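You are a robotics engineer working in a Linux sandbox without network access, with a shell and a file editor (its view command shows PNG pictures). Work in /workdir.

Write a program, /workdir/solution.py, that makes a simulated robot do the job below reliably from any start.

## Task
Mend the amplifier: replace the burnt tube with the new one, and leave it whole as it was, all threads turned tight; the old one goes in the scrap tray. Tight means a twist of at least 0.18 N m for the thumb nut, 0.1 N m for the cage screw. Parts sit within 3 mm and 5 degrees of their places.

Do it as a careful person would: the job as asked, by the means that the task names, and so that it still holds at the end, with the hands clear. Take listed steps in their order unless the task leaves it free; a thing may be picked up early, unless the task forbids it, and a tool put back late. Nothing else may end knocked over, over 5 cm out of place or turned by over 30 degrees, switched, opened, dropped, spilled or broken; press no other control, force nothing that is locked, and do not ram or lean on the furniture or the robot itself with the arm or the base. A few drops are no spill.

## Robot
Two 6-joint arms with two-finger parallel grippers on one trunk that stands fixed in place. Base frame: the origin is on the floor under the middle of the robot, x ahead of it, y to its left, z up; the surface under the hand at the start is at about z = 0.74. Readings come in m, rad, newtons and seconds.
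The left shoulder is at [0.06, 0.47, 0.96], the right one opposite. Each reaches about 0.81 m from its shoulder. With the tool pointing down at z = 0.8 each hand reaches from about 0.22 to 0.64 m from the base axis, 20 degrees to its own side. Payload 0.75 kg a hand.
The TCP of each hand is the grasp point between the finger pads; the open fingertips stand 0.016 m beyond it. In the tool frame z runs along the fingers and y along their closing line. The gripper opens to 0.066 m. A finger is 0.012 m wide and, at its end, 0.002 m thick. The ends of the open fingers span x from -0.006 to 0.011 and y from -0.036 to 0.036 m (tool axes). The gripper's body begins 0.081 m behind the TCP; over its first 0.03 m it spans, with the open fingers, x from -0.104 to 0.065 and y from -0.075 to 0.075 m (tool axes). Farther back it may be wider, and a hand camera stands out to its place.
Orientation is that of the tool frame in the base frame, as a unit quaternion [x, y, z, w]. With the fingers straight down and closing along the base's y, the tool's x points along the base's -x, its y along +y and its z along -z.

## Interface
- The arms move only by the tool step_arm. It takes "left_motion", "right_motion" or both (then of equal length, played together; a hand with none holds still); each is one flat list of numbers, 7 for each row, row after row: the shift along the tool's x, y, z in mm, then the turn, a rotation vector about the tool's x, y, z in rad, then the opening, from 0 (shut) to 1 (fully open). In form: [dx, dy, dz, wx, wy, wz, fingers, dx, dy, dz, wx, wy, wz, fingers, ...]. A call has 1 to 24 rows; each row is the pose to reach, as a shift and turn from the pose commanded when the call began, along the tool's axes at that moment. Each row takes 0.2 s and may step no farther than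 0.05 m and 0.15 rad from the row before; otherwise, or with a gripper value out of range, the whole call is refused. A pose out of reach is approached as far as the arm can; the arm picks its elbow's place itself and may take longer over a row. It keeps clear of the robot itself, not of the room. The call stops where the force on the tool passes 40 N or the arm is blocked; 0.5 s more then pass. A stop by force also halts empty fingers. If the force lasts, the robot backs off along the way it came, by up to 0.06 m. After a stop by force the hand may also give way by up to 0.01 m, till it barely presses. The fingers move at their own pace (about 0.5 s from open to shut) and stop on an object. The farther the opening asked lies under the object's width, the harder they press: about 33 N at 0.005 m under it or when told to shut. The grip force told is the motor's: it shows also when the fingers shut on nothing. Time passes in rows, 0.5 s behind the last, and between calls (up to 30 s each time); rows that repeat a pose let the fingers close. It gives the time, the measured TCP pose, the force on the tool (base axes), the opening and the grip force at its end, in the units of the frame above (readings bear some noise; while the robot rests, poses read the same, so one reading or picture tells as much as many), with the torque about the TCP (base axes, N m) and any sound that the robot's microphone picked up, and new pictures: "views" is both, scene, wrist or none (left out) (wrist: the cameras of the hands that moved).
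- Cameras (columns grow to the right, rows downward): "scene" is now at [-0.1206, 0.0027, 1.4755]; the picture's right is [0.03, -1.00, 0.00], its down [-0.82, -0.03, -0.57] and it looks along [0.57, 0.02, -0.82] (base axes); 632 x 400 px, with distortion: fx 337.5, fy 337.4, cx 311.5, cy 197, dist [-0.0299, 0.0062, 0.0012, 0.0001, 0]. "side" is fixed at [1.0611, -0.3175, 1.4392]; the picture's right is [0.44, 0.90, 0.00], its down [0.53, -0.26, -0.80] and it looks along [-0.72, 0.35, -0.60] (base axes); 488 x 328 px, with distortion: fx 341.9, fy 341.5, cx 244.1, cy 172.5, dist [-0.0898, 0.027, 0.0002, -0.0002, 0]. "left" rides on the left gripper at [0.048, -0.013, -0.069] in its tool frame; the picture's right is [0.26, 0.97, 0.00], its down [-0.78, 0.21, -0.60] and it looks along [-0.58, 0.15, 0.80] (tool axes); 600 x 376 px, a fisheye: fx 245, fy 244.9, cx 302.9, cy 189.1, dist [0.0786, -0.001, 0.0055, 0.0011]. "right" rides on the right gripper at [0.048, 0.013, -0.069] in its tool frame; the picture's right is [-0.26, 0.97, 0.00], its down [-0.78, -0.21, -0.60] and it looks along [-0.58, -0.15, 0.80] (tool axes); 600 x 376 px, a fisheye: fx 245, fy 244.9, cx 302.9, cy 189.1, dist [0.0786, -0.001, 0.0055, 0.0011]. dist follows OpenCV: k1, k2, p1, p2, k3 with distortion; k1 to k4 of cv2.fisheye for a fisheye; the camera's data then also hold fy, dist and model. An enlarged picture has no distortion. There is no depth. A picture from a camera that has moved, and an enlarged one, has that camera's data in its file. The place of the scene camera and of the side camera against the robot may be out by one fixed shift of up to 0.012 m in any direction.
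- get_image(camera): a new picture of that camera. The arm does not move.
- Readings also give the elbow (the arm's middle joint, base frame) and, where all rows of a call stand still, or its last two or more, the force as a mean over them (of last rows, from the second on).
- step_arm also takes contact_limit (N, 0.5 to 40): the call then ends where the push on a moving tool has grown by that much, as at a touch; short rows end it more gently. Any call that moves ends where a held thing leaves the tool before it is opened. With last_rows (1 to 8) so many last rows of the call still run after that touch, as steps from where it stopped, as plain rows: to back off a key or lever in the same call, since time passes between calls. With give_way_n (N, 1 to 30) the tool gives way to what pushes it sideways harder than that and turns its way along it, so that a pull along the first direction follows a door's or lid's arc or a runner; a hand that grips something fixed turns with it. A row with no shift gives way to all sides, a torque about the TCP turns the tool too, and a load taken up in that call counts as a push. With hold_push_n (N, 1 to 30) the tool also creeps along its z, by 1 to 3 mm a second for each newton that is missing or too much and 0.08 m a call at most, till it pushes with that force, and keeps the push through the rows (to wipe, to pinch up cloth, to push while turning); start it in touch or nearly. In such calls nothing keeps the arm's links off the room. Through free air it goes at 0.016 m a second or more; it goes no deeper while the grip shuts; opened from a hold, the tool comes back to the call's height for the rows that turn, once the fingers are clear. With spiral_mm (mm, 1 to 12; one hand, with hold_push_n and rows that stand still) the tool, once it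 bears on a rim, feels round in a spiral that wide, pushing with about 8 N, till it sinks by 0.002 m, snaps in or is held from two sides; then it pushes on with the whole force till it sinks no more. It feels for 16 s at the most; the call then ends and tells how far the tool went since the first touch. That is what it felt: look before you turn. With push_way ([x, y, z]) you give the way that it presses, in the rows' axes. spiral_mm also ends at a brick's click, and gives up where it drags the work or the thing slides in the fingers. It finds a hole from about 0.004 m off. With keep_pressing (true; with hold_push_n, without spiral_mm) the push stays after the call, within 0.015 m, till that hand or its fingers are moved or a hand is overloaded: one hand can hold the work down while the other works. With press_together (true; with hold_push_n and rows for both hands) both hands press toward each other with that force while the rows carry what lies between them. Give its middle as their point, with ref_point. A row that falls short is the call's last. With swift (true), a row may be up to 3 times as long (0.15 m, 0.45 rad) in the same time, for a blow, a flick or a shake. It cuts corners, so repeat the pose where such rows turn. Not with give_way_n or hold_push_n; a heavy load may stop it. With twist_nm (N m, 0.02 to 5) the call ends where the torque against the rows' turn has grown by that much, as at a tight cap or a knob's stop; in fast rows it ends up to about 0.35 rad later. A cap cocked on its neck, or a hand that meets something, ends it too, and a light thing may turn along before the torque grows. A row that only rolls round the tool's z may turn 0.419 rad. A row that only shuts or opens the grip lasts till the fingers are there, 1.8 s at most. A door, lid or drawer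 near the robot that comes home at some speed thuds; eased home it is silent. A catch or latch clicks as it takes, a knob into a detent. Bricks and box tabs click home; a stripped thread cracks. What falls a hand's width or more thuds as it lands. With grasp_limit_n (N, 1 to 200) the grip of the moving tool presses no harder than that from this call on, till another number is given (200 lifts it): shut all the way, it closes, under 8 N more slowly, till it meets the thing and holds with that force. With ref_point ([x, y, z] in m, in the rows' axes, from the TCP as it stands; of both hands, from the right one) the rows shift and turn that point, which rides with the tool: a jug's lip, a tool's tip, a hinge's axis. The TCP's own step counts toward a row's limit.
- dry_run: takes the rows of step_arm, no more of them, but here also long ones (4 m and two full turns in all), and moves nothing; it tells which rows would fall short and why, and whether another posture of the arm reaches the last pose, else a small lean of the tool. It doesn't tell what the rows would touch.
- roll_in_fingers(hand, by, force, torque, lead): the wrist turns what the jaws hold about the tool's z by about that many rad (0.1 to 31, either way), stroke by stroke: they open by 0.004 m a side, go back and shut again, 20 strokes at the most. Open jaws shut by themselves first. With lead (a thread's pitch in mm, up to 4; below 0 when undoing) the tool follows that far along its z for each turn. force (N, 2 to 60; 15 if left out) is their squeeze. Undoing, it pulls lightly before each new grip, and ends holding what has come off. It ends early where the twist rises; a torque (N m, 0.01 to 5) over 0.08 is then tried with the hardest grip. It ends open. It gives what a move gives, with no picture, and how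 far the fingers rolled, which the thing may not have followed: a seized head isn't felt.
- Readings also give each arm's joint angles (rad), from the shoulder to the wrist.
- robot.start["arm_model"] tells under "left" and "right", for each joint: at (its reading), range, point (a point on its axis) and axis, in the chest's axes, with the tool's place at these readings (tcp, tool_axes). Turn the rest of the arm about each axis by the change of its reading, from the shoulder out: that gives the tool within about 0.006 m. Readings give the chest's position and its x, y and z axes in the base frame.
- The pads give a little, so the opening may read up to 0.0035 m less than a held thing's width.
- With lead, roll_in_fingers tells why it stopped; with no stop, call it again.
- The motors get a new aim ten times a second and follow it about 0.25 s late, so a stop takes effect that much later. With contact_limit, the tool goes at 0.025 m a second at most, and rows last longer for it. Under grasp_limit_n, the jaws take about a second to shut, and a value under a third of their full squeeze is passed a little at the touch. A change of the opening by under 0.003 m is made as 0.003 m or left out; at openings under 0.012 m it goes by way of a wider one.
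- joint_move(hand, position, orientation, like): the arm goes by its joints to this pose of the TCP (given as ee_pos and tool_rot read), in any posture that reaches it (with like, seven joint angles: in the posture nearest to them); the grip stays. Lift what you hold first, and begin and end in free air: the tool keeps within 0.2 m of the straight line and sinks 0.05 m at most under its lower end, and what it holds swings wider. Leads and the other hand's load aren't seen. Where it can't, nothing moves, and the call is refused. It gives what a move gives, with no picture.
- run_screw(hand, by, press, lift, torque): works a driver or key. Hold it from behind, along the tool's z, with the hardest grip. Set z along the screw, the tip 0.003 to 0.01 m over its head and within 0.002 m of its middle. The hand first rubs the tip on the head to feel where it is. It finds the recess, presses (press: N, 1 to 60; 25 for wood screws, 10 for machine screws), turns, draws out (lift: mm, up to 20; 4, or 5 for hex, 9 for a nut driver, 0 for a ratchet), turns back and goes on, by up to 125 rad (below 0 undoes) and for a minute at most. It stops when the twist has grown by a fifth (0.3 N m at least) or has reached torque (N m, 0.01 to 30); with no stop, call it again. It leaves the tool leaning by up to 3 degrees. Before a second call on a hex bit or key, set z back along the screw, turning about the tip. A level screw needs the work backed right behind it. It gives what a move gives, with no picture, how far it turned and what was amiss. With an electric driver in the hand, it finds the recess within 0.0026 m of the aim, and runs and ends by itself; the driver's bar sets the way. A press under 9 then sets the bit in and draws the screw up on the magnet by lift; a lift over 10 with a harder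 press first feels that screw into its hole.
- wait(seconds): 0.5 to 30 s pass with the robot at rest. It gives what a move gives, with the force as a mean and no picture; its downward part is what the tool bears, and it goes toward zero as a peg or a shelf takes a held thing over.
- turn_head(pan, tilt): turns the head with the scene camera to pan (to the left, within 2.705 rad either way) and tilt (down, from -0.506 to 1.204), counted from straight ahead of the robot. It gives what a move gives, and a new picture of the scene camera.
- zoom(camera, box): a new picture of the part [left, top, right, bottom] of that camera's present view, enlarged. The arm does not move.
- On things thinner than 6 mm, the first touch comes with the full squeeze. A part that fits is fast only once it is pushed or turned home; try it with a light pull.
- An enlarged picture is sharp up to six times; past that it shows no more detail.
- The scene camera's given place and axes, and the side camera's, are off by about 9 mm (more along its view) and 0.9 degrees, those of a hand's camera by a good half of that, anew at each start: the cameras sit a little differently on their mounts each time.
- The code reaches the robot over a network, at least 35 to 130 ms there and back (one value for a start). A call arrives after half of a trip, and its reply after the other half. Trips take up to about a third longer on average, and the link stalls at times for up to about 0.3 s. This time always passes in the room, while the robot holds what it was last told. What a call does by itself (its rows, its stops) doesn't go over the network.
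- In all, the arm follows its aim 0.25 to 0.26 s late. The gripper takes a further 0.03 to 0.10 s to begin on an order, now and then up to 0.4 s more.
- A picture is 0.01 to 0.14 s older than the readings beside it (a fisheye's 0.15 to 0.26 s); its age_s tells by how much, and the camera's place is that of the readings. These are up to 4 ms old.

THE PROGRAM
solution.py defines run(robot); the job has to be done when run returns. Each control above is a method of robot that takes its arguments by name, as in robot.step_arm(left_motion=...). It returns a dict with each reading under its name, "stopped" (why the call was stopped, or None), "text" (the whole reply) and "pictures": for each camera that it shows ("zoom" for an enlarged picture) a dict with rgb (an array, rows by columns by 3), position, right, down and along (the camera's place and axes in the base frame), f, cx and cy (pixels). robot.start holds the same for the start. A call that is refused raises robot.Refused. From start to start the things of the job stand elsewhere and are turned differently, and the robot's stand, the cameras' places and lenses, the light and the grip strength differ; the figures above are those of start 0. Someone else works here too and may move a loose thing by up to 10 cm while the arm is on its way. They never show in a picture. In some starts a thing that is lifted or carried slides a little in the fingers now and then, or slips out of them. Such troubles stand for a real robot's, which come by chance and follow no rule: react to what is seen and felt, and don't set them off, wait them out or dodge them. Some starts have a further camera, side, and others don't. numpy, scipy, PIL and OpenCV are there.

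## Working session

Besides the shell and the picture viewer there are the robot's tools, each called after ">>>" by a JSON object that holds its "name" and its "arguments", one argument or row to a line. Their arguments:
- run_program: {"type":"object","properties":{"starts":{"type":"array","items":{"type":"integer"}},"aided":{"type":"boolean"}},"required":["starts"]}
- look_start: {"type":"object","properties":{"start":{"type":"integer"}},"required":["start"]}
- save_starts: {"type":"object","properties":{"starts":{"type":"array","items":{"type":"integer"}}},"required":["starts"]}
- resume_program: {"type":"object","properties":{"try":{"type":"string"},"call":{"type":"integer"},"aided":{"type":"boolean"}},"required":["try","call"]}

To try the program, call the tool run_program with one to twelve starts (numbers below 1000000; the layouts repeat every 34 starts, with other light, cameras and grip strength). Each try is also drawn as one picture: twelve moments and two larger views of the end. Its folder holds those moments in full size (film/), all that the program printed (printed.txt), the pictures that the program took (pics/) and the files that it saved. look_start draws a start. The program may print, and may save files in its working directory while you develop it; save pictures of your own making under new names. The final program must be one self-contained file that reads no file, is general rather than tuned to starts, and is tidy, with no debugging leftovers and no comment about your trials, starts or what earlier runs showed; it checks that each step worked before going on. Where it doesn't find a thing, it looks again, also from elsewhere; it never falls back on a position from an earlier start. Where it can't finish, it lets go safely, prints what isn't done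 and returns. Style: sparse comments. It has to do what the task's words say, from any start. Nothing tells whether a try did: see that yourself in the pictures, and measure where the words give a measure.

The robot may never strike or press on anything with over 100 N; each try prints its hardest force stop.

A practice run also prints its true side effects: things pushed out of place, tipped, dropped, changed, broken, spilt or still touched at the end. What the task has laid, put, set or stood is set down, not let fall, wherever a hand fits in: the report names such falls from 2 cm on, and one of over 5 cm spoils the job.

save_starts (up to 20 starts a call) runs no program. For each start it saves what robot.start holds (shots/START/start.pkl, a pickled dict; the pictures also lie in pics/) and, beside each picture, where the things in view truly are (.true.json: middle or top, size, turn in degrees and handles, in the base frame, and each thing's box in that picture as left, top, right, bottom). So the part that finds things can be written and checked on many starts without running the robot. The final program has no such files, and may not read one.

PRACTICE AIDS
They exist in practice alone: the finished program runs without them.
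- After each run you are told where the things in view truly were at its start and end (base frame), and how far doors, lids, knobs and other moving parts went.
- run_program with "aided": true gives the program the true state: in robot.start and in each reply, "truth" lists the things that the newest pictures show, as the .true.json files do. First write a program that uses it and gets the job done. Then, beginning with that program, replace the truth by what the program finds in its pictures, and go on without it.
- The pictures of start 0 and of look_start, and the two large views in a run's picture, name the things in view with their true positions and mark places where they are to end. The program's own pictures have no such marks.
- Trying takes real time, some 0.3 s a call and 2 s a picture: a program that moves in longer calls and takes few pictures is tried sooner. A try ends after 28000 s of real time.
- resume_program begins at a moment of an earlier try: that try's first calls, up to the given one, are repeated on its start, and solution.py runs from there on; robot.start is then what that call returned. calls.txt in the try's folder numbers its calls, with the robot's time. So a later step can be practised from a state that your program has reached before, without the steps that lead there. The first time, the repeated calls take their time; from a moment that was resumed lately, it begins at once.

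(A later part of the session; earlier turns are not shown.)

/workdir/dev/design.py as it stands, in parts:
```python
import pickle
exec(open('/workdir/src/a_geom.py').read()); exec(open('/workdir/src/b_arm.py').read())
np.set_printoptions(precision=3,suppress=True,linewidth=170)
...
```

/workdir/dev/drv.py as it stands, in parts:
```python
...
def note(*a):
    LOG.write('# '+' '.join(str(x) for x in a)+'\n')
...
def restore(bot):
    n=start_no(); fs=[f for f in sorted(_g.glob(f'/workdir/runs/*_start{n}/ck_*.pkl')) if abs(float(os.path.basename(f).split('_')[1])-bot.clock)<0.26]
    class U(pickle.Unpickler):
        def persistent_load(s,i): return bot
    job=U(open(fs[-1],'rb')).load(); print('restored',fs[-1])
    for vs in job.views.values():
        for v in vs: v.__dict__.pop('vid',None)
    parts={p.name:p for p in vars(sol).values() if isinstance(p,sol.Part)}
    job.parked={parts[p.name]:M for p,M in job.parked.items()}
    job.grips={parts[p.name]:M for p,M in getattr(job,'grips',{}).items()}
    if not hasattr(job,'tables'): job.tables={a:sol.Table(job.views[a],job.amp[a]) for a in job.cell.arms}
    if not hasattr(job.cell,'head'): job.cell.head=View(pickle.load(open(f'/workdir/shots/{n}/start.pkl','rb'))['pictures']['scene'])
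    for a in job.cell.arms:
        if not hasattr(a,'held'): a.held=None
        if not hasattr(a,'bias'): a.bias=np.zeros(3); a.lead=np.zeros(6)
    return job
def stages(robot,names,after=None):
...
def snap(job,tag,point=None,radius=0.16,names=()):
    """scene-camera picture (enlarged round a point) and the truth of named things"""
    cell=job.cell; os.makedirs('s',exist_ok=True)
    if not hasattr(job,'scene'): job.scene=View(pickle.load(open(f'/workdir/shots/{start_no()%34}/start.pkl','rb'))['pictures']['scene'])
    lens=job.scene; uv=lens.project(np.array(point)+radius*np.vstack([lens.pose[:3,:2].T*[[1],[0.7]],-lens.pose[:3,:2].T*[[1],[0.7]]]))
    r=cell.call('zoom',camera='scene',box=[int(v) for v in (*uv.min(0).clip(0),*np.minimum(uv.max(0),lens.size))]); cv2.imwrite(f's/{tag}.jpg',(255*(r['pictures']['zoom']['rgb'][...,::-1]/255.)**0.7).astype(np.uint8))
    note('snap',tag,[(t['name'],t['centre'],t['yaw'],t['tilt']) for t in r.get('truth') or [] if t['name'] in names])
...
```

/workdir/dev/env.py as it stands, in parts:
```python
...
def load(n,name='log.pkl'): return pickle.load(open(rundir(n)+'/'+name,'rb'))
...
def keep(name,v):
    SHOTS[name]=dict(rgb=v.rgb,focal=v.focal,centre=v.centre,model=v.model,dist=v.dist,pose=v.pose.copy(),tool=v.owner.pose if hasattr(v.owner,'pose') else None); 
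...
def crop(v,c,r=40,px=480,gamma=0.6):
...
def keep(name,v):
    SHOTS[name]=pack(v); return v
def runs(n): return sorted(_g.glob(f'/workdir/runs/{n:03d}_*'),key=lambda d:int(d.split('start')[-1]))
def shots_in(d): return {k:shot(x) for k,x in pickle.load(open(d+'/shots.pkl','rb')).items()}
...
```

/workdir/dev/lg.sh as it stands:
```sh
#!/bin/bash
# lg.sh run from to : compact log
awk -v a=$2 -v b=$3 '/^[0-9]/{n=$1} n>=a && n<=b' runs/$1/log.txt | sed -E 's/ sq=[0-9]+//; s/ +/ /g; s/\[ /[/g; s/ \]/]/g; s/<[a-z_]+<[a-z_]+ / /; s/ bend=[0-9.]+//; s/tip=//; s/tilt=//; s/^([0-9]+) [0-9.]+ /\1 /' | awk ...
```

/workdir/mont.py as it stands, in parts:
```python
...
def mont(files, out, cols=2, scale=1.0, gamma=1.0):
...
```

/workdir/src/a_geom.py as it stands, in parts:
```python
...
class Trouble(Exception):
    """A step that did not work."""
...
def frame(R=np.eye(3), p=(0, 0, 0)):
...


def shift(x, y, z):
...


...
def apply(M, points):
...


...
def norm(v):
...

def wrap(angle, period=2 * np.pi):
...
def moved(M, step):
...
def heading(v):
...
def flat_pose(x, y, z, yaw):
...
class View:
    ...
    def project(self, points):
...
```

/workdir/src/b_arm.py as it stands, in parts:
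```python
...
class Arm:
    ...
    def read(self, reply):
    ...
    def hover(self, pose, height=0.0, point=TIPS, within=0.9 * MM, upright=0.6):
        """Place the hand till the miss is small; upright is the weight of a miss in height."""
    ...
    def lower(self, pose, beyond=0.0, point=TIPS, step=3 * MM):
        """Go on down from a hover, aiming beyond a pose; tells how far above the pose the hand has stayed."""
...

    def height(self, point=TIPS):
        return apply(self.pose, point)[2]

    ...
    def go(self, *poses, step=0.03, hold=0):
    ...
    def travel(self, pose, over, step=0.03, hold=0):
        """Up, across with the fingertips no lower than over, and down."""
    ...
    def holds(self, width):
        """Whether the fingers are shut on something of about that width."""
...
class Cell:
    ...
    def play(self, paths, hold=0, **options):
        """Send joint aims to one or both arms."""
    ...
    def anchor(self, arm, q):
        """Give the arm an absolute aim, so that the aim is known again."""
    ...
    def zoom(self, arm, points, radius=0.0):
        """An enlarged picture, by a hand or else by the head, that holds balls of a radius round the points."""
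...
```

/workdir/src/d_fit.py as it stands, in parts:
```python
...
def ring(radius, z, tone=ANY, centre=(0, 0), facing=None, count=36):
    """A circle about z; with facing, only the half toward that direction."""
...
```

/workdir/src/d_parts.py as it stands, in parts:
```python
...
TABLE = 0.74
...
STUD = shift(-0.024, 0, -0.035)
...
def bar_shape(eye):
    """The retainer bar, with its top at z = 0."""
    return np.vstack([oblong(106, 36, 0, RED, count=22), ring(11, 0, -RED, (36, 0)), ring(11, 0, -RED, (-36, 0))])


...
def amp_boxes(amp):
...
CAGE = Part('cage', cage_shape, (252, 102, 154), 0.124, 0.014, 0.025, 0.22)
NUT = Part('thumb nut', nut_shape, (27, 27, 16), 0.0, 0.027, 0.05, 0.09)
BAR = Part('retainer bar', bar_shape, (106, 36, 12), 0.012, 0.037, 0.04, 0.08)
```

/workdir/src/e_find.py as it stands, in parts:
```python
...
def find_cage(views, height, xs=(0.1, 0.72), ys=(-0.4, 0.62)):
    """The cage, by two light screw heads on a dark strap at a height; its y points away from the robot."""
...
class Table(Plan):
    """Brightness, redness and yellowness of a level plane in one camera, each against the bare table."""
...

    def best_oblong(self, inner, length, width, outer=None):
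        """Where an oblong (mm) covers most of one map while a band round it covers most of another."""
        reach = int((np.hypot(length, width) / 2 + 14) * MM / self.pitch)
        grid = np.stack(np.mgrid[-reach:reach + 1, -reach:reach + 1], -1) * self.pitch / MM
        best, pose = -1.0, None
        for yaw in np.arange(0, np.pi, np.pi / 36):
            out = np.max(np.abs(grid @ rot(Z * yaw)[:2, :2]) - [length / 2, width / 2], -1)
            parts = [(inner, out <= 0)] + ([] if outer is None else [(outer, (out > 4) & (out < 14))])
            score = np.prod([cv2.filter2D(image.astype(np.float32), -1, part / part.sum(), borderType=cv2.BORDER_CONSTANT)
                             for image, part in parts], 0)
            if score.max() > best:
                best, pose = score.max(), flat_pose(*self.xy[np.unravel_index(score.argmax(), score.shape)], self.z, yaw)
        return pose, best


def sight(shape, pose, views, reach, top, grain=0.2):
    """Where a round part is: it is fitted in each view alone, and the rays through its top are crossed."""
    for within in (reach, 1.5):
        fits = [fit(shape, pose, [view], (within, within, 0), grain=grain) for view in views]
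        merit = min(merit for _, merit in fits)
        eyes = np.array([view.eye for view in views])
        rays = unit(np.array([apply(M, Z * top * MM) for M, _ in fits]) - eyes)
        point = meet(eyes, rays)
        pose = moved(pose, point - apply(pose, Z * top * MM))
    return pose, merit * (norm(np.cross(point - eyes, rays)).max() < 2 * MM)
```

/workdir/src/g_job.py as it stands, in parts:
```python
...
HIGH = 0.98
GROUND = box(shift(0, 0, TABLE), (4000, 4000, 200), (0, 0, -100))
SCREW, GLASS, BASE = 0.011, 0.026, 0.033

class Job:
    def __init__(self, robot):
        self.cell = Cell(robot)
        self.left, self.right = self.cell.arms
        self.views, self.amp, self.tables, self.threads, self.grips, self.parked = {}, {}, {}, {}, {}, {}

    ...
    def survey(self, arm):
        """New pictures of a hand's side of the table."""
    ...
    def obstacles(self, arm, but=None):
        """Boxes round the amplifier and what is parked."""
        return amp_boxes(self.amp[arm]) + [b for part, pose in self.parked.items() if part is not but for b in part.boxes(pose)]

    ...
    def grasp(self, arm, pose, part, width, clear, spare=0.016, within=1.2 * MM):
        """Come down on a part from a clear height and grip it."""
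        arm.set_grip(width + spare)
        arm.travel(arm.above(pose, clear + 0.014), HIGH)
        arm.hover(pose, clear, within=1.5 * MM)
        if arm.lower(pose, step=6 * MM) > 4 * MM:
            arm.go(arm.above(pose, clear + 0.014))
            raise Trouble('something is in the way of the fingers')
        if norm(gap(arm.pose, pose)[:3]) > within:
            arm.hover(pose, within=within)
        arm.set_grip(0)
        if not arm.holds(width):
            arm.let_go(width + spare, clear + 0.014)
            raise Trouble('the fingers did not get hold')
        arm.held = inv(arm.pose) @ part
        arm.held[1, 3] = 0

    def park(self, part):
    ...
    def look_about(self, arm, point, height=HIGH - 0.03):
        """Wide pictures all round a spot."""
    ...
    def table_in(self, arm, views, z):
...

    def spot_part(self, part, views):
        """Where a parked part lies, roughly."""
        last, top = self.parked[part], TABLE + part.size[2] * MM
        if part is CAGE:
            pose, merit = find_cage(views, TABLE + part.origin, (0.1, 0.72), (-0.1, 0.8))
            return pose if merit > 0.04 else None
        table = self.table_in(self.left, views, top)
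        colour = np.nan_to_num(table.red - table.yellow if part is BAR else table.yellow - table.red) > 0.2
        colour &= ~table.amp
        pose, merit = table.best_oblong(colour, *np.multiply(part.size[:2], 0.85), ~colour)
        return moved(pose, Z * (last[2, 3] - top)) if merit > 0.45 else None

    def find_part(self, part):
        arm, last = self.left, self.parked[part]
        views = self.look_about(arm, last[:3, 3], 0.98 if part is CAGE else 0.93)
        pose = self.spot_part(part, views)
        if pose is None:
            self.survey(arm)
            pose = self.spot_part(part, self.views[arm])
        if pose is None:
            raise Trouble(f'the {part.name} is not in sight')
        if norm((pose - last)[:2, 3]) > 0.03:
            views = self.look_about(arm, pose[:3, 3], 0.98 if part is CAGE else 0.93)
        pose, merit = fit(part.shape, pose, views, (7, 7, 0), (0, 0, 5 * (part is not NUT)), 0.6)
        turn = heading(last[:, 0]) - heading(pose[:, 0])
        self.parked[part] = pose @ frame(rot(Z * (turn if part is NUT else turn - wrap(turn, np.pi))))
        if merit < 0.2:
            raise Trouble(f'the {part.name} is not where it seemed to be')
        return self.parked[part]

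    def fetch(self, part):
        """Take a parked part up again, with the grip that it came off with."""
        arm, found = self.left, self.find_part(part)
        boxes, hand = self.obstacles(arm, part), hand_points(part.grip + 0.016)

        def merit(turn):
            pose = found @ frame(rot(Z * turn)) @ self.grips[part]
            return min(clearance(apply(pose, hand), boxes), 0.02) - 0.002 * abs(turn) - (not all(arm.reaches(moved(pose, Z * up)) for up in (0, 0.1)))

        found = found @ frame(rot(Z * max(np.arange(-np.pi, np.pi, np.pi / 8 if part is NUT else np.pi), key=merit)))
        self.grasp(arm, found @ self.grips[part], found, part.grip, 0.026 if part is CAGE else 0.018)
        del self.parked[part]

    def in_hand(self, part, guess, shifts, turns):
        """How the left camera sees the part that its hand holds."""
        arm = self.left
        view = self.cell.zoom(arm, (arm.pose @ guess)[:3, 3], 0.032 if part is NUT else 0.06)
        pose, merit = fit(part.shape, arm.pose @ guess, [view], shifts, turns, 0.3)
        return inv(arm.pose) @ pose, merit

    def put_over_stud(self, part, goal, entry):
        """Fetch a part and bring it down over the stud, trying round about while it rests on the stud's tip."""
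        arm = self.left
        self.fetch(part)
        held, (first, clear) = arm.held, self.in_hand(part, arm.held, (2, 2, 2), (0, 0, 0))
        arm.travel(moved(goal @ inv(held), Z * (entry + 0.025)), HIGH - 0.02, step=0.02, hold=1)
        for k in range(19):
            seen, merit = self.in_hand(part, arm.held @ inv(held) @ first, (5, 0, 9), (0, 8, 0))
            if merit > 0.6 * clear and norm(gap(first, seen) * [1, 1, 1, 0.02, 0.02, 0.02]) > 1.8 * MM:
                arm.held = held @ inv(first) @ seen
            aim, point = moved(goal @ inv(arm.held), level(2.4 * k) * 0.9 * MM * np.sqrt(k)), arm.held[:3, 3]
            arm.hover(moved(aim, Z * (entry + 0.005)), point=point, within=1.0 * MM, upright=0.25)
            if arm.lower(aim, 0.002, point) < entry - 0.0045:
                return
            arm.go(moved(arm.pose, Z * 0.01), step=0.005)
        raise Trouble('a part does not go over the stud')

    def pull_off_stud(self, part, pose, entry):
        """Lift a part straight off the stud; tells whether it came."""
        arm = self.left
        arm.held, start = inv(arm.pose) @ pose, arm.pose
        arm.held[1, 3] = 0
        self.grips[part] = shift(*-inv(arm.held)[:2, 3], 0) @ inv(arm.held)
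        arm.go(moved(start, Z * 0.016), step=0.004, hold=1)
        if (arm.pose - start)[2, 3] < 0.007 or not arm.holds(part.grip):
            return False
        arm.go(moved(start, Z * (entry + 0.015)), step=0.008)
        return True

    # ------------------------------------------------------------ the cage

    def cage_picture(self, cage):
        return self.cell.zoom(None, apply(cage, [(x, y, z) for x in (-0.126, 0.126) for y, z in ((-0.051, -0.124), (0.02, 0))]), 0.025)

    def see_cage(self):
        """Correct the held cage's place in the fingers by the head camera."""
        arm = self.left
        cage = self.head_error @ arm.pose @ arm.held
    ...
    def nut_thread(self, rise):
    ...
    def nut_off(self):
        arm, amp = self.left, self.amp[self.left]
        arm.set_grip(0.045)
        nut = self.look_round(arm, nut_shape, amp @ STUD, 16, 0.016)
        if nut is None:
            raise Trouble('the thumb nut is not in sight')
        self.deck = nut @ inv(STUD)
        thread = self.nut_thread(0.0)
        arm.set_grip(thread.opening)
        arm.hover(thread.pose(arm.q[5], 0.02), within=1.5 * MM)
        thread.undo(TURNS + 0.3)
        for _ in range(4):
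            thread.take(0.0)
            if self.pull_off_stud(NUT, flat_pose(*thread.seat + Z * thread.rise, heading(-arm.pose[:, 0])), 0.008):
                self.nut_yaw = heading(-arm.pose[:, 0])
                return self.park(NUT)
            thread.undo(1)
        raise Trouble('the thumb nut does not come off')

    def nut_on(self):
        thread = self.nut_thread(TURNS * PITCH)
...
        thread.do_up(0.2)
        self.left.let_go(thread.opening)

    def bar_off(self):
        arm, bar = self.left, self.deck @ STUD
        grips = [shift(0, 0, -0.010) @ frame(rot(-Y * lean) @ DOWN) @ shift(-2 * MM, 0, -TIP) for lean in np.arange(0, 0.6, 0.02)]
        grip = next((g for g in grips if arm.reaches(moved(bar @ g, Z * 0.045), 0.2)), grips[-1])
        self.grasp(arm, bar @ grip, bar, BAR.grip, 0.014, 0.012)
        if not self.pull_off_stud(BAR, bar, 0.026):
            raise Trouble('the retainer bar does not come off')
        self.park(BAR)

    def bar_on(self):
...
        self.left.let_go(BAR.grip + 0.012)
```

>>> {"name": "resume_program", "arguments": {
  "try": "041_start68",
  "call": 220
}}

```text
start 68: the program ran to its end; ended at 550 s after 108 calls; force stops 0; side effects: none; picture: runs/043_start68/film.png
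truly, at the start (base frame, m): tube retainer bar middle [0.409, 0.134, 0.879], turned -90.0 degrees; tube cage middle [0.409, 0.11, 0.873], turned -90.0 degrees; rectifier tube middle [0.409, 0.044, 0.838], turned -90.0 degrees; tube middle [0.409, 0.098, 0.842], turned -90.0 degrees; tube middle [0.317, -0.064, 0.755], turned 11.0 degrees; thumb nut middle [0.409, 0.134, 0.893], turned -90.0 degrees; cage screw middle [0.409, 0.218, 0.916], turned -90.0 degrees; cage screw middle [0.409, 0.002, 0.916], turned -90.0 degrees; burnt tube middle [0.409, 0.17, 0.842], turned -90.0 degrees; scrap top [0.47, -0.274, 0.744], turned -108.0 degrees; tube power amplifier middle [0.445, 0.11, 0.829], turned -90.0 degrees; cross screwdriver middle [0.497, -0.129, 0.755], turned -6.0 degrees; scrap tray middle [0.47, -0.274, 0.756], turned -108.0 degrees; leaflet middle [0.702, 0.244, 0.873], turned -76.0 degrees
truly, at the end (base frame, m): tube retainer bar middle [0.46, 0.133, 0.802], turned -78.0 degrees; tube cage middle [0.434, 0.495, 0.817], turned 0.0 degrees; rectifier tube middle [0.409, 0.044, 0.838], turned -90.0 degrees; tube middle [0.409, 0.098, 0.842], turned -90.0 degrees; tube middle [0.317, -0.064, 0.755], turned 11.0 degrees; thumb nut middle [0.445, 0.36, 0.748], turned -33.0 degrees; burnt tube middle [0.409, 0.17, 0.842], turned -90.0 degrees; scrap top [0.47, -0.274, 0.744], turned -108.0 degrees; tube power amplifier middle [0.445, 0.11, 0.829], turned -90.0 degrees; cross screwdriver middle [0.497, -0.129, 0.755], turned -6.0 degrees; scrap tray middle [0.47, -0.274, 0.756], turned -108.0 degrees; medium diffuser block middle [0.58, -0.535, 0.778], turned 95.0 degrees
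restored /workdir/runs/041_start68/ck_455.3_nut_off.pkl
bar_off ok t=487 n=69 real=26
bar_on ok t=531 n=94 real=56
FAILED Trouble('the thumb nut is not where it seemed to be') t=550 n=108 ['nut_on:340', 'put_over_stud:234', 'fetch:213', 'find_part:208']
```

```bash
cd /workdir; dev/lg.sh 043_start68 0 110 | grep -v dry_run | cut -c1-190 | sed -E 's/ F=\[[^]]*\]//; s/ bias[^|]*//' | awk 'NR>8'; grep dry_run runs/043_start68/log.txt | cut -c1-220 | awk 'NR%25==1'; rm -f v/a.png; python -c "
import glob
from mont import mont
mont(sorted(glob.glob('runs/043_start68/f/*.jpg')),'v/a.png',5)"
```

```text
7 l go n=4 [407.6 131.5 914.7] [-0.4 0.1] q6=-0.785 w=36.9 
64 l go n=24 [296.2 345.5 778.4] [0.1 0.3] q6=0.513 w=36.9 
65 l place n=6 [296.5 345. 760.5] [0. 0.1] q6=0.504 w=36.9  miss [0.3 -0. 0.1]
66 l lower n=9 [296.7 345.9 743.6] [0.3 -0.3] q6=0.491 w=36.9 
67 l set_grip n=1 [296.5 345.4 743.8] [0.3 -0.4] q6=0.483 w=52.8 
68 l go n=4 [296.4 344.9 783.3] [-2.7 1.2] q6=0.492 w=52.8 
69 wait 
# ===== bar_on
70 l set_grip n=1 [296.9 344.8 784.5] [-2.9 1.3] q6=0.490 w=65.7 
71 l go n=24 [295.8 345.1 929.5] [-0.6 0.5] q6=2.097 w=65.7 
72 l go n=1 [295.8 345.2 929.2] [-0.6 0.5] q6=2.097 w=65.7 
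73 get_image look 
74 l roll n=7 [294.3 345.7 926.8] [-0.6 0.5] q6=0.007 w=65.7 
75 get_image look 
76 l roll n=7 [294.5 345.8 926.5] [-0.6 0.5] q6=-2.098 w=65.7 
77 get_image look 
# fit0 bar_shape v=3 at [292.6 344.7 752.] moved [6.6 -0.3 0.] [0. 0. -1.4] merit 0.44
78 l set_grip n=1 [294.7 345.7 926.5] [-0.6 0.4] q6=-2.099 w=52.8 
79 l go n=24 [293.2 342.8 979.1] [-2.9 1.5] q6=0.357 w=52.8 
80 l go n=8 [292.2 344.3 776.1] [-2.6 1.5] q6=0.487 w=52.8 
81 l place n=6 [290.5 345. 759.9] [-1.8 1.] q6=0.485 w=52.8  miss [2.1 -0.3 0.7]
82 l place n=6 [292.3 345.3 760.2] [-1.6 1.] q6=0.481 w=52.8  miss [0.3 -0.6 0.4]
83 l lower n=4 [293.3 344.6 742.5] [-0.1 0.1] q6=0.480 w=52.8 
84 l set_grip n=1 [293.3 344.6 742.5] [-0.1 0.1] q6=0.482 w=36.9 
85 zoom zoom 
# fit1 bar_shape v=1 at [293.5 344.5 752.3] moved [0.9 -0. 0.3] [0. 0. 0.] merit 0.48
86 l go n=24 [408.7 132.8 961.7] [0.2 0.3] q6=-0.776 w=36.9 
87 l go n=3 [407.5 131.6 929.8] [0.2 0.1] q6=-0.781 w=36.9 
88 zoom zoom 
# fit2 bar_shape v=1 at [407.5 130.7 938.5] moved [0. -0.7 -1.2] [-1.8 -0. -0.] merit 0.37
89 l place n=6 [407.6 132. 910.7] [0.1 0.2] q6=-0.781 w=36.9  miss [-0.1 0.9 -2.2]
90 l place n=7 [407.1 132.5 907.8] [-0.1 0.1] q6=-0.782 w=36.9  miss [0.4 0.3 0.7]
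91 l lower n=12 [409.3 130.6 891.8] [1. -0.9] q6=-0.778 w=36.9 
92 l set_grip n=1 [409.5 130.8 891.9] [1.1 -0.8] q6=-0.778 w=49.0 
93 l go n=5 [409. 130.8 929.1] [1.3 -1.2] q6=-0.779 w=49.0 
94 wait 
# ===== nut_on
95 l set_grip n=1 [409.4 130.7 930.5] [1.5 -1.3] q6=-0.779 w=65.7 
96 l go n=18 [445.8 360.1 930.5] [-0.1 -0.1] q6=-2.100 w=65.7 
97 get_image look 
98 l roll n=7 [444.6 360.4 927.5] [-0.3 -0.] q6=-0.005 w=65.7 
99 get_image look 
100 l roll n=7 [444.2 360.3 927.4] [-0.5 -0.1] q6=2.096 w=65.7 
101 get_image look 
102 l set_grip n=1 [444.1 360.2 927.2] [-0.5 -0.1] q6=2.098 w=65.7 
103 l go n=21 [331.9 -9.4 929.6] [-0.1 0.2] q6=2.099 w=65.7 
104 get_image look 
105 l roll n=7 [331.5 -8.9 927.9] [-0.1 0.3] q6=0.005 w=65.7 
106 get_image look 
107 l roll n=7 [331.7 -9.2 927.5] [-0.1 0.2] q6=-2.100 w=65.7 
108 get_image look 
# fit3 nut_shape v=3 at [335.6 -10.5 740.] moved [4.6 -1.5 0.] [0. 0. 0.] merit 0.10
8 468.2 dry_run allowed<parking<park left hand would fall short: row 11 (row 11: the arm would meet the robot's body; short by 0.014 m and 0.0 rad; no clear posture reaches the last pose from here; it does with the tool 
33 468.2 dry_run allowed<parking<park left hand would fall short: row 11 (row 11: the arm would meet the robot's body; short by 0.014 m and 0.0 rad; no clear posture reaches the last pose from here; it does with the tool
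58 468.2 dry_run allowed<parking<park left hand would fall short: row 11 (row 11: the arm would meet the robot's body; short by 0.037 m and 0.0 rad; no clear posture reaches the last pose from here; it does with the tool
```

View /workdir/v/a.png

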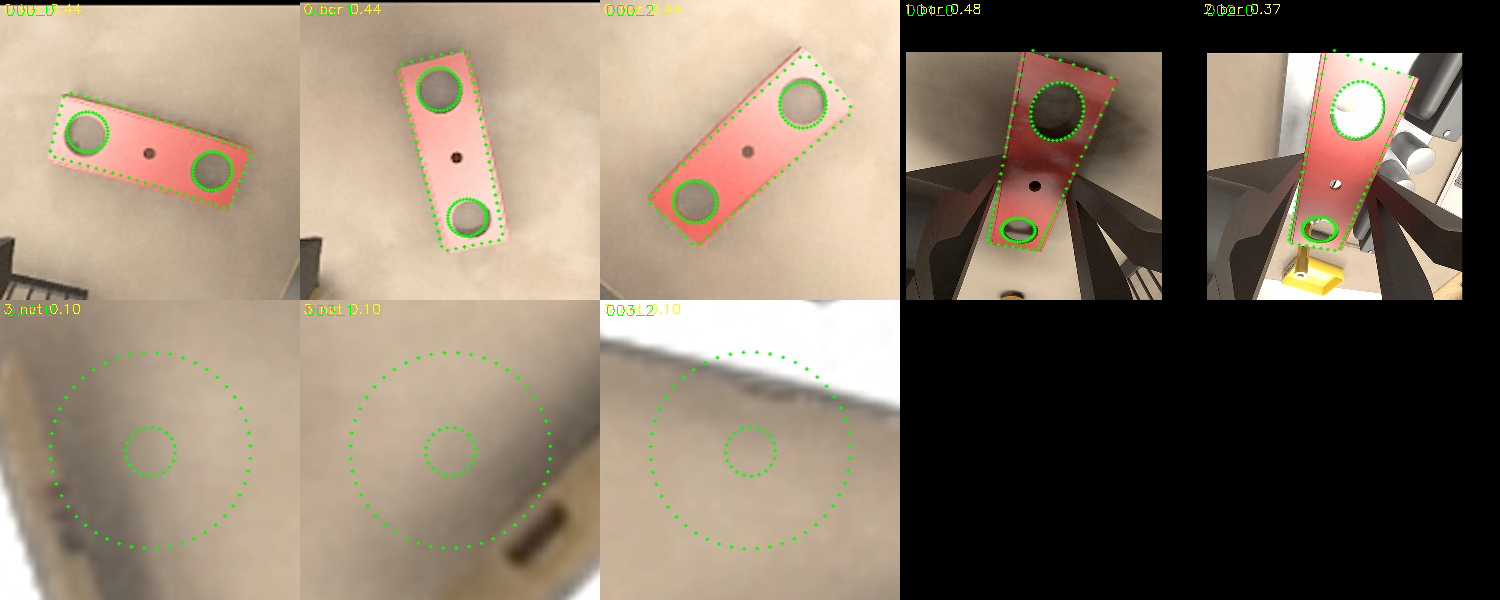

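```bash
cd /workdir; cat > solution.py <<'E'
exec(open('/workdir/dev/drv.py').read())
N=('tube retainer bar',)
def bring(job):
    arm=job.left
    vs=job.look_about(arm,job.parked[NUT][:3,3],0.93); [keep(f'n{i}',v) for i,v in enumerate(vs)]
    vs=job.look_about(arm,job.parked[BAR][:3,3],0.93); [keep(f'b{i}',v) for i,v in enumerate(vs)]
    pickle.dump((job.amp[arm],job.tables[arm].tint),open('amp.pkl','wb'))
    job.fetch(BAR); job.goal=job.deck@STUD@inv(arm.held); arm.travel(moved(job.goal,Z*0.05),0.96)
def trials(job):
    arm=job.left; pt=arm.held[:3,3]
    for i,(dx,dy) in enumerate([(0,0),(2,0),(0,-2),(-2,2),(0,3),(-3,-1)]):
        g=moved(job.goal,np.array([dx,dy,0])*MM)
        arm.hover(moved(g,Z*0.031),point=pt,within=1.2*MM,upright=0.25)
        r=job.cell.play({arm:[arm.aim]*2},hold_push_n=8,spiral_mm=4); arm.adrift=True
        note('RESULT',dx,dy,((arm.pose-job.goal)[:3,3]*1000).round(1),np.degrees(gap(job.goal,arm.pose)[3:]).round(1)); snap(job,f'{i}b',job.deck[:3,3]-Z*0.04,0.08,N)
        arm.go(moved(arm.pose,Z*0.04),step=0.008,hold=1); job.cell.anchor(arm,arm.q+arm.sag(arm.q))
def run(robot): stages(robot,[bring,trials])
E
```

```text
(no output)
```

>>> {"name": "resume_program", "arguments": {
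  "try": "043_start68",
  "call": 289,
  "aided": true
}}

```text
start 68: the program ran to its end; ended at 627 s after 64 calls; force stops 0; side effects: pa bar is still touched; picture: runs/044_start68/film.png
truly, at the start (base frame, m): tube retainer bar middle [0.409, 0.134, 0.879], turned -90.0 degrees; tube cage middle [0.409, 0.11, 0.873], turned -90.0 degrees; rectifier tube middle [0.409, 0.044, 0.838], turned -90.0 degrees; tube middle [0.409, 0.098, 0.842], turned -90.0 degrees; tube middle [0.317, -0.064, 0.755], turned 11.0 degrees; thumb nut middle [0.409, 0.134, 0.893], turned -90.0 degrees; cage screw middle [0.409, 0.218, 0.916], turned -90.0 degrees; cage screw middle [0.409, 0.002, 0.916], turned -90.0 degrees; burnt tube middle [0.409, 0.17, 0.842], turned -90.0 degrees; scrap top [0.47, -0.274, 0.744], turned -108.0 degrees; tube power amplifier middle [0.445, 0.11, 0.829], turned -90.0 degrees; cross screwdriver middle [0.497, -0.129, 0.755], turned -6.0 degrees; scrap tray middle [0.47, -0.274, 0.756], turned -108.0 degrees; leaflet middle [0.702, 0.244, 0.873], turned -76.0 degrees
truly, at the end (base frame, m): tube retainer bar middle [0.411, 0.132, 0.926], turned -89.0 degrees; tube cage middle [0.434, 0.495, 0.817], turned 0.0 degrees; rectifier tube middle [0.409, 0.044, 0.838], turned -90.0 degrees; tube middle [0.409, 0.098, 0.842], turned -90.0 degrees; tube middle [0.317, -0.064, 0.755], turned 11.0 degrees; thumb nut middle [0.445, 0.36, 0.748], turned -33.0 degrees; cage screw middle [0.325, 0.495, 0.86], turned 133.0 degrees; burnt tube middle [0.409, 0.17, 0.842], turned -90.0 degrees; scrap top [0.47, -0.274, 0.744], turned -108.0 degrees; tube power amplifier middle [0.445, 0.11, 0.829], turned -90.0 degrees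; leaflet middle [0.702, 0.244, 0.873], turned -76.0 degrees; cross screwdriver middle [0.497, -0.129, 0.755], turned -6.0 degrees; scrap tray middle [0.47, -0.274, 0.756], turned -108.0 degrees; medium diffuser block middle [0.58, -0.535, 0.778], turned 95.0 degrees
restored /workdir/runs/043_start68/ck_486.7_bar_off.pkl
bring ok t=534 n=31 real=31
trials ok t=627 n=64 real=117
```

```bash
cd /workdir; grep -E "RESULT|snap|trials" runs/044_start68/log.txt | grep -v place | sed -E 's/ +/ /g; s/n=.*tip=//; s/q6.*F=//' | cut -c1-330
```

```text
# ===== trials
# RESULT 0 0 [1.2 2.3 1.2] [-0.3 0.4 -0.2]
# snap 0b [('tube retainer bar', [0.41, 0.134, 0.879], -90.0, 0)]
# RESULT 2 0 [1.1 2.5 1. ] [-0.4 -0. -0.3]
# snap 1b [('tube retainer bar', [0.41, 0.135, 0.879], -90.0, 0)]
# RESULT 0 -2 [1.2 2.1 0.7] [-0.1 0.4 -0.1]
# snap 2b [('tube retainer bar', [0.41, 0.134, 0.879], -89.0, 0)]
# RESULT -2 2 [0.4 2.2 0.8] [-0.3 -0.3 0.2]
# snap 3b [('tube retainer bar', [0.409, 0.134, 0.879], -89.0, 1)]
# RESULT 0 3 [0.7 3.4 0.4] [-2.6 -0.8 0. ]
# snap 4b [('tube retainer bar', [0.409, 0.134, 0.879], -89.0, 3)]
# RESULT -3 -1 [ 1.1 1.4 -0.1] [ 0.3 -0. 0.3]
# snap 5b [('tube retainer bar', [0.41, 0.133, 0.879], -89.0, 1)]
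```

```bash
cd /workdir; grep -B1 RESULT runs/044_start68/log.txt | grep -v RESULT | sed -E 's/ +/ /g; s/ l .*n=2 / /; s/tip=.*F=//' | cut -c1-420 | grep -v '^--'; grep -E "^[0-9]+ .*place" runs/044_start68/log.txt | awk '{printf "%s ",$2}'; cat > dev/t1.py <<'E'
exec(open('/workdir/dev/env.py').read())
d=runs(44)[0]; S=shots_in(d); amp,tint=pickle.load(open(d+'/amp.pkl','rb')); ims=[]
for k,z in (('n',0.756),('b',0.752)):
    T=Table([S[k+str(i)] for i in range(3)],amp,z,tint); b,r,y=T.bright,T.red,T.yellow
    im=np.nan_to_num(np.dstack([128+150*(b-y*1.0),128+150*b,128+150*(b+r*1.5)]),nan=0).clip(0,255).astype(np.uint8)
    ims.append(cv2.resize(np.ascontiguousarray(im[::-1,::-1][30:,50:300]),None,fx=2,fy=2))
    for p in ((0.445,0.36),(0.4,0.36),(0.293,0.345),(0.31,0.345)): print(k,p,[T.at(np.nan_to_num(m),np.array([p])).round(2) for m in (b,r,y)])
ims+=[crop(S['n1'],S['n1'].project([0.445,0.36,0.756]),60,380,1)]
mont(ims,'v/a.png',3)
E
rm -f v/a.png; python dev/t1.py
```

```text
33 546.2 [ 0.5 -1.4 0.9] the left tool went since the first touch: [0.0004, 0.0037, -0.0165] | stopped in row 2 (left hand): it sank and bears again, or is held from two sides; the commanded pose is now the measured one
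38 560.8 [ 1.6 -1.8 1.1] the left tool went since the first touch: [-0.0007, 0.0029, -0.0161] | stopped in row 2 (left hand): it sank and bears again, or is held from two sides; the commanded pose is now the measured one
43 575.5 [ 0.8 -1.7 2.1] the left tool went since the first touch: [0.0, 0.0039, -0.0161] | stopped in row 2 (left hand): it sank and bears again, or is held from two sides; the commanded pose is now the measured one
49 585.6 [ 2.4 -1.8 1.4] the left tool went since the first touch: [0.0013, 0.0, -0.0159] | stopped in row 2 (left hand): it sank and bears again, or is held from two sides; the commanded pose is now the measured one
55 611.2 [-11.7 4.1 11.2] the left tool went since the first touch: [-0.0004, 0.0009, -0.0002]
60 623.6 [ 1.4 -1.7 0.8] the left tool went since the first touch: [0.0037, 0.0016, -0.016] | stopped in row 2 (left hand): it sank and bears again, or is held from two sides; the commanded pose is now the measured one
524.0 536.0 550.7 565.2 579.9 581.9 590.1 592.1 615.9 n (0.445, 0.36) [array([-0.99], dtype=float32), array([0.22], dtype=float32), array([0.94], dtype=float32)]
n (0.4, 0.36) [array([-0.1], dtype=float32), array([0.01], dtype=float32), array([0.01], dtype=float32)]
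n (0.293, 0.345) [array([-0.98], dtype=float32), array([1.1], dtype=float32), array([-0.05], dtype=float32)]
n (0.31, 0.345) [array([-0.35], dtype=float32), array([1.], dtype=float32), array([-0.09], dtype=float32)]
b (0.445, 0.36) [array([-0.95], dtype=float32), array([0.26], dtype=float32), array([1.09], dtype=float32)]
b (0.4, 0.36) [array([0.2], dtype=float32), array([-0.01], dtype=float32), array([-0.01], dtype=float32)]
b (0.293, 0.345) [array([-0.9], dtype=float32), array([0.36], dtype=float32), array([-0.01], dtype=float32)]
b (0.31, 0.345) [array([0.11], dtype=float32), array([0.36], dtype=float32), array([-0.11], dtype=float32)]
```

View /workdir/v/a.png

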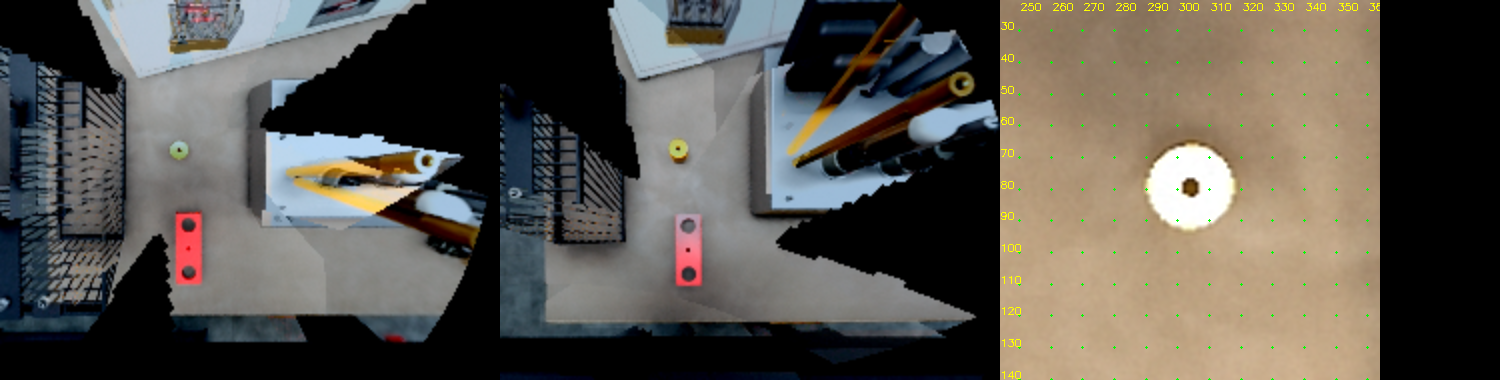

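```bash
cd /workdir; python - <<'E'
s=open('src/e_find.py').read()
a=s.index('    def best_oblong'); b=s.index('def sight')
s=s[:a]+'''    def oblongs(self, inner, outer, length, width, count=4):
        """Where an oblong (mm) covers most of one map while a band round it covers most of another."""
        reach = int((np.hypot(length, width) / 2 + 14) * MM / self.pitch)
        grid = np.stack(np.mgrid[-reach:reach + 1, -reach:reach + 1], -1) * self.pitch / MM
        yaws, scores = np.arange(0, np.pi, np.pi / 36), []
        for yaw in yaws:
            out = np.max(np.abs(grid @ rot(Z * yaw)[:2, :2]) - [length / 2, width / 2], -1)
            scores.append(np.prod([cv2.filter2D(image.astype(np.float32), -1, part / part.sum(), borderType=cv2.BORDER_CONSTANT)
                                   for image, part in ((inner, out <= 0), (outer, (out > 5) & (out < 14)))], 0))
        score, yaw, found = np.max(scores, 0), yaws[np.argmax(scores, 0)], []
        while len(found) < count and score.max() > 0.2:
            best = np.unravel_index(score.argmax(), score.shape)
            found.append(flat_pose(*self.xy[best], self.z, yaw[best]))
            score[norm(self.xy - self.xy[best]) < 0.4 * length * MM + 0.01] = 0
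        return found


'''+s[b:]
open('src/e_find.py','w').write(s)

s=open('src/g_job.py').read()
s=s.replace("return amp_boxes(self.amp[arm]) + [b for","return amp_boxes(self.amp[arm]) + [ROBOT] + [b for")
s=s.replace("SCREW, GLASS, BASE =","ROBOT = box(shift(0, 0, TABLE), (310, 1200, 280), (0, 0, 0))\nSCREW, GLASS, BASE =")
a=s.index('    def spot_part'); b=s.index('    def fetch')
s=s[:a]+'''    def spot_part(self, part, views):
        """Where a parked part lies in some views, or None."""
        last = self.parked[part]
        if part is CAGE:
            guesses = [find_cage(views, TABLE + part.origin, (0.1, 0.72), (-0.1, 0.8))[0]]
        else:
            table = self.table_in(self.left, views, TABLE + part.size[2] * MM)
            odd = (np.abs(table.bright) > 0.4) | (np.hypot(table.red, table.yellow) > 0.17)
            guesses = table.oblongs(odd & (self.tables[self.left].room > 0), ~odd & np.isfinite(table.red), *np.multiply(part.size[:2], 0.9))
        guesses = [last] + [moved(M, Z * (last - M)[2, 3]) for M in guesses if M is not None]
        fits = [fit(part.shape, M, views, (9, 9, 0), (0, 0, 6 * (part is not NUT)), 0.7) for M in guesses]
        pose, merit = max(fits, key=lambda found: found[1] - 0.3 * norm((found[0] - last)[:3, 3]))
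        turn = heading(last[:, 0]) - heading(pose[:, 0])
        return pose @ frame(rot(Z * (turn if part is NUT else turn - wrap(turn, np.pi)))) if merit > 0.27 else None

    def find_part(self, part):
        arm = self.left
        for _ in range(3):
            last = self.parked[part]
            pose = self.spot_part(part, self.look_about(arm, last[:3, 3], 0.98 if part is CAGE else 0.93))
            if pose is None:
                self.survey(arm)
                pose = self.spot_part(part, self.views[arm])
            if pose is not None:
                self.parked[part] = pose
                if norm((pose - last)[:2, 3]) < 0.03:
                    return pose
        raise Trouble(f'the {part.name} is not in sight')

'''+s[b:]
a=s.index('    def in_hand'); b=s.index('    # ------------------------------------------------------------ the cage')
s=s[:a]+'''    def in_hand(self, part, guess, shifts, turns):
        """How the left camera sees the part that its hand holds."""
        arm = self.left
        view = self.cell.zoom(arm, (arm.pose @ guess)[:3, 3], 0.032 if part is NUT else 0.06)
        pose, merit = fit(part.shape, arm.pose @ guess, [view], shifts, turns, 0.3)
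        return inv(arm.pose) @ pose, merit

    def pull_off_stud(self, part, pose):
        """Lift a gripped part straight off the stud, noting how it sat; tells whether it came."""
        arm = self.left
        arm.held, start = inv(arm.pose) @ pose, arm.pose
        self.grips[part] = shift(*-inv(arm.held)[:2, 3], 0) @ inv(arm.held)
        self.homes[part] = pose, arm.held, *self.in_hand(part, arm.held, (2, 2, 1), (0, 0, 2 * (part is BAR)))
        arm.go(moved(start, Z * 0.016), step=0.004, hold=1)
        if (arm.pose - start)[2, 3] < 0.006 or not arm.holds(part.grip):
            return False
        arm.go(moved(start, Z * 0.045), step=0.008)
        return True

    def put_over_stud(self, part, entry):
        """Fetch a part and bring it down over the stud, which it meets at a height."""
        arm, (home, held, first, clear) = self.left, self.homes[part]
        self.fetch(part)
        arm.travel(moved(home @ inv(arm.held), Z * 0.045), HIGH - 0.02, step=0.02, hold=1)
        for _ in range(4):
            seen, merit = self.in_hand(part, arm.held @ inv(held) @ first, (6, 0, 9), (0, 8, 0))
            if merit > 0.6 * clear:
                arm.held = held @ inv(first) @ seen
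            if self.insert(arm, home @ inv(arm.held), arm.held[:3, 3], entry) < 0.003:
                return
            arm.go(moved(arm.pose, Z * 0.03), step=0.008, hold=1)
        raise Trouble(f'the {part.name} does not go over the stud')

    def insert(self, arm, pose, point, entry, depth=0.0):
        """Lower a held part past an entry, feeling round if it rests there; tells how high it has stayed."""
        arm.hover(moved(pose, Z * (entry + 0.006)), point=point, within=1.0 * MM, upright=0.25)
        first = max(entry - 0.008, depth)
        if arm.lower(moved(pose, Z * first), 0.002, point) + first < entry - 0.004:
            return arm.lower(moved(pose, Z * depth), 0.004, point) + depth
        arm.feel_in()
        return arm.height(point) - apply(pose, point)[2]

'''+s[b:]
s=s.replace("flat_pose(*thread.seat + Z * thread.rise, heading(-arm.pose[:, 0])), 0.008):\n                self.nut_yaw = heading(-arm.pose[:, 0])\n","flat_pose(*thread.seat + Z * thread.rise, heading(-arm.pose[:, 0]))):\n")
s=s.replace('''        thread = self.nut_thread(TURNS * PITCH)
        self.put_over_stud(NUT, flat_pose(*thread.seat + Z * thread.rise, self.nut_yaw), 0.008)
''','''        self.put_over_stud(NUT, 0.008)
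        thread = self.nut_thread(TURNS * PITCH)
''')
s=s.replace("self.pull_off_stud(BAR, bar, 0.026)","self.pull_off_stud(BAR, bar)").replace("self.put_over_stud(BAR, self.deck @ STUD, 0.026)","self.put_over_stud(BAR, 0.017)")
s=s.replace("self.grips, self.parked = {}, {}, {}, {}, {}, {}","self.grips, self.homes, self.parked = {}, {}, {}, {}, {}, {}, {}")
s=s.replace("        arm.held = inv(arm.pose) @ part\n        arm.held[1, 3] = 0\n","        arm.held = inv(arm.pose) @ part\n        arm.held[1, 3] = 0\n")
open('src/g_job.py','w').write(s)
s=open('src/b_arm.py').read()
s=s.replace('''    def height(self, point''','''    def feel_in(self, force=8):
        """Press down and feel round in a spiral till the held thing sinks."""
        self.cell.play({self: [self.aim] * 2}, hold_push_n=force, spiral_mm=4, push_way=(-self.pose[2, :3]).tolist())
        self.aim, self.adrift = self.q.copy(), True

    def height(self, point''')
open('src/b_arm.py','w').write(s)
s=open('src/d_parts.py').read()
s=s.replace("ring(11, 0, -RED, (-36, 0))])","ring(11, 0, -RED, (-36, 0)), ring(3, 0, -RED, count=14)])")
open('src/d_parts.py','w').write(s)
s=open('dev/drv.py').read()
s=s.replace("    if not hasattr(job,'tables')","    job.homes={parts[p.name]:M for p,M in getattr(job,'homes',{}).items()}\n    if not hasattr(job,'tables')")
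open('dev/drv.py','w').write(s)
E
cat > solution.py <<'E'
exec(open('/workdir/dev/drv.py').read())
def nut_trials(job):
    arm=job.left; job.put_over_stud(NUT,0.008); home=job.homes[NUT][0]; goal=home@inv(arm.held); pt=arm.held[:3,3]
    for i,(dx,dy) in enumerate([(0,0),(2.5,0),(0,-3.5)]):
        arm.go(moved(arm.pose,Z*0.03),step=0.008,hold=1); g=moved(goal,np.array([dx,dy,0])*MM)
        arm.hover(moved(g,Z*0.014),point=pt,within=1.0*MM,upright=0.25)
        note('RESULT',dx,dy,round(arm.lower(g,0.003,pt)*1000,1),((arm.pose-goal)[:3,3]*1000).round(1)); snap(job,f'{i}b',job.deck[:3,3]-Z*0.04,0.06,('thumb nut',))
        if i: arm.feel_in(); note('RESULT',((arm.pose-goal)[:3,3]*1000).round(1)); snap(job,f'{i}c',job.deck[:3,3]-Z*0.04,0.06,('thumb nut',))
def run(robot): stages(robot,['nut_off','bar_off','bar_on',nut_trials])
E
```

```text
(no output)
```

>>> {"name": "resume_program", "arguments": {
  "try": "041_start68",
  "call": 166,
  "aided": true
}}

```text
start 68: the program ran to its end; ended at 573 s after 153 calls; force stops 1, the hardest at 57 N; side effects: none; picture: runs/045_start68/film.png
truly, at the start (base frame, m): tube retainer bar middle [0.409, 0.134, 0.879], turned -90.0 degrees; tube cage middle [0.409, 0.11, 0.873], turned -90.0 degrees; rectifier tube middle [0.409, 0.044, 0.838], turned -90.0 degrees; tube middle [0.409, 0.098, 0.842], turned -90.0 degrees; tube middle [0.317, -0.064, 0.755], turned 11.0 degrees; thumb nut middle [0.409, 0.134, 0.893], turned -90.0 degrees; cage screw middle [0.409, 0.218, 0.916], turned -90.0 degrees; cage screw middle [0.409, 0.002, 0.916], turned -90.0 degrees; burnt tube middle [0.409, 0.17, 0.842], turned -90.0 degrees; scrap top [0.47, -0.274, 0.744], turned -108.0 degrees; tube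 power amplifier middle [0.445, 0.11, 0.829], turned -90.0 degrees; cross screwdriver middle [0.497, -0.129, 0.755], turned -6.0 degrees; scrap tray middle [0.47, -0.274, 0.756], turned -108.0 degrees; leaflet middle [0.702, 0.244, 0.873], turned -76.0 degrees
truly, at the end (base frame, m): tube retainer bar middle [0.409, 0.134, 0.879], turned -89.0 degrees; tube cage middle [0.434, 0.495, 0.817], turned 0.0 degrees; rectifier tube middle [0.409, 0.044, 0.838], turned -90.0 degrees; tube middle [0.409, 0.098, 0.842], turned -90.0 degrees; tube middle [0.317, -0.064, 0.755], turned 11.0 degrees; thumb nut middle [0.44, 0.36, 0.748], turned -30.0 degrees; cage screw middle [0.325, 0.495, 0.86], turned 133.0 degrees; burnt tube middle [0.409, 0.17, 0.842], turned -90.0 degrees; scrap top [0.47, -0.274, 0.744], turned -108.0 degrees; tube power amplifier middle [0.445, 0.11, 0.829], turned -90.0 degrees; leaflet middle [0.702, 0.244, 0.873], turned -76.0 degrees; scrap tray middle [0.47, -0.274, 0.756], turned -108.0 degrees; medium diffuser block middle [0.58, -0.535, 0.778], turned 95.0 degrees; cross screwdriver middle [0.497, -0.129, 0.755], turned -6.0 degrees
restored /workdir/runs/041_start68/ck_334.0_cage_off.pkl
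nut_off ok t=459 n=57 real=110
bar_off ok t=493 n=108 real=138
bar_on ok t=534 n=131 real=171
FAILED Trouble('the fingers did not get hold') t=573 n=153 ['nut_trials:3', 'put_over_stud:246', 'fetch:221', 'grasp:149']
```

```bash
cd /workdir; grep -E "RESULT|snap|====|fit|insert|feel_in" runs/045_start68/log.txt | tail -n +10 | sed -E 's/ +/ /g; s/<[a-z_<]+ n=/ n=/; s/q6.*F=//; s/the commanded.*//' | cut -c1-220
```

```text
# fit7 bar_shape v=1 at [407.7 133.4 886.3] moved [ 0.1 -0.2 -0.5] [-0. 0. -0.1] merit 0.49
# ===== bar_on
# fit8 bar_shape v=3 at [292.5 344.9 752. ] moved [-1.4 -0.7 0. ] [ 0. 0. -1.5] merit 0.46
# fit9 bar_shape v=3 at [292.4 345.1 752. ] moved [0.4 0.1 0. ] [ 0. 0. -1.4] merit 0.46
# fit10 bar_shape v=3 at [316.1 504.6 752. ] moved [ 3.1 -2.4 0. ] [ 0. 0. -0.4] merit 0.05
# fit11 bar_shape v=3 at [236.7 349.3 752. ] moved [-7.3 -1.7 0. ] [0. 0. 2.6] merit 0.12
# fit12 bar_shape v=3 at [351.5 546.3 752. ] moved [2.5 6.3 0. ] [ 0. 0. -0.5] merit 0.05
# fit13 bar_shape v=1 at [407.6 132.5 932.8] moved [ 0. -1.1 -0.2] [-1.9 -0. -0. ] merit 0.45
126 526.5 l place n=6 tip=[407.6 134.9 898.7] tilt=[0.1 2.1] [ 0.7 -1.3 4.6] 
127 528.5 l lower n=7 tip=[407.3 135.4 883.7] tilt=[0.2 2.1] [ 1.7 -2.2 5.2] 
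128 530.1 l lower n=5 tip=[408. 135.7 873.8] tilt=[0.3 2.1] [ 2.4 -2.3 10.1] 
# ===== nut_trials
# fit14 nut_shape v=3 at [444. 360.3 740. ] moved [-0.8 -0.7 0. ] [0. 0. 0.] merit 0.78
# fit15 nut_shape v=3 at [443.9 360.3 740. ] moved [1.9 0.3 0. ] [0. 0. 0.] merit 0.77
# fit16 nut_shape v=3 at [313.6 454.1 740. ] moved [ 0.6 -4.9 0. ] [0. 0. 0.] merit 0.35
# fit17 nut_shape v=3 at [360.5 530.6 740. ] moved [ 2.5 -6.4 0. ] [0. 0. 0.] merit 0.23
# fit18 nut_shape v=3 at [408.4 540.8 740. ] moved [8.4 3.8 0. ] [0. 0. 0.] merit 0.27
```

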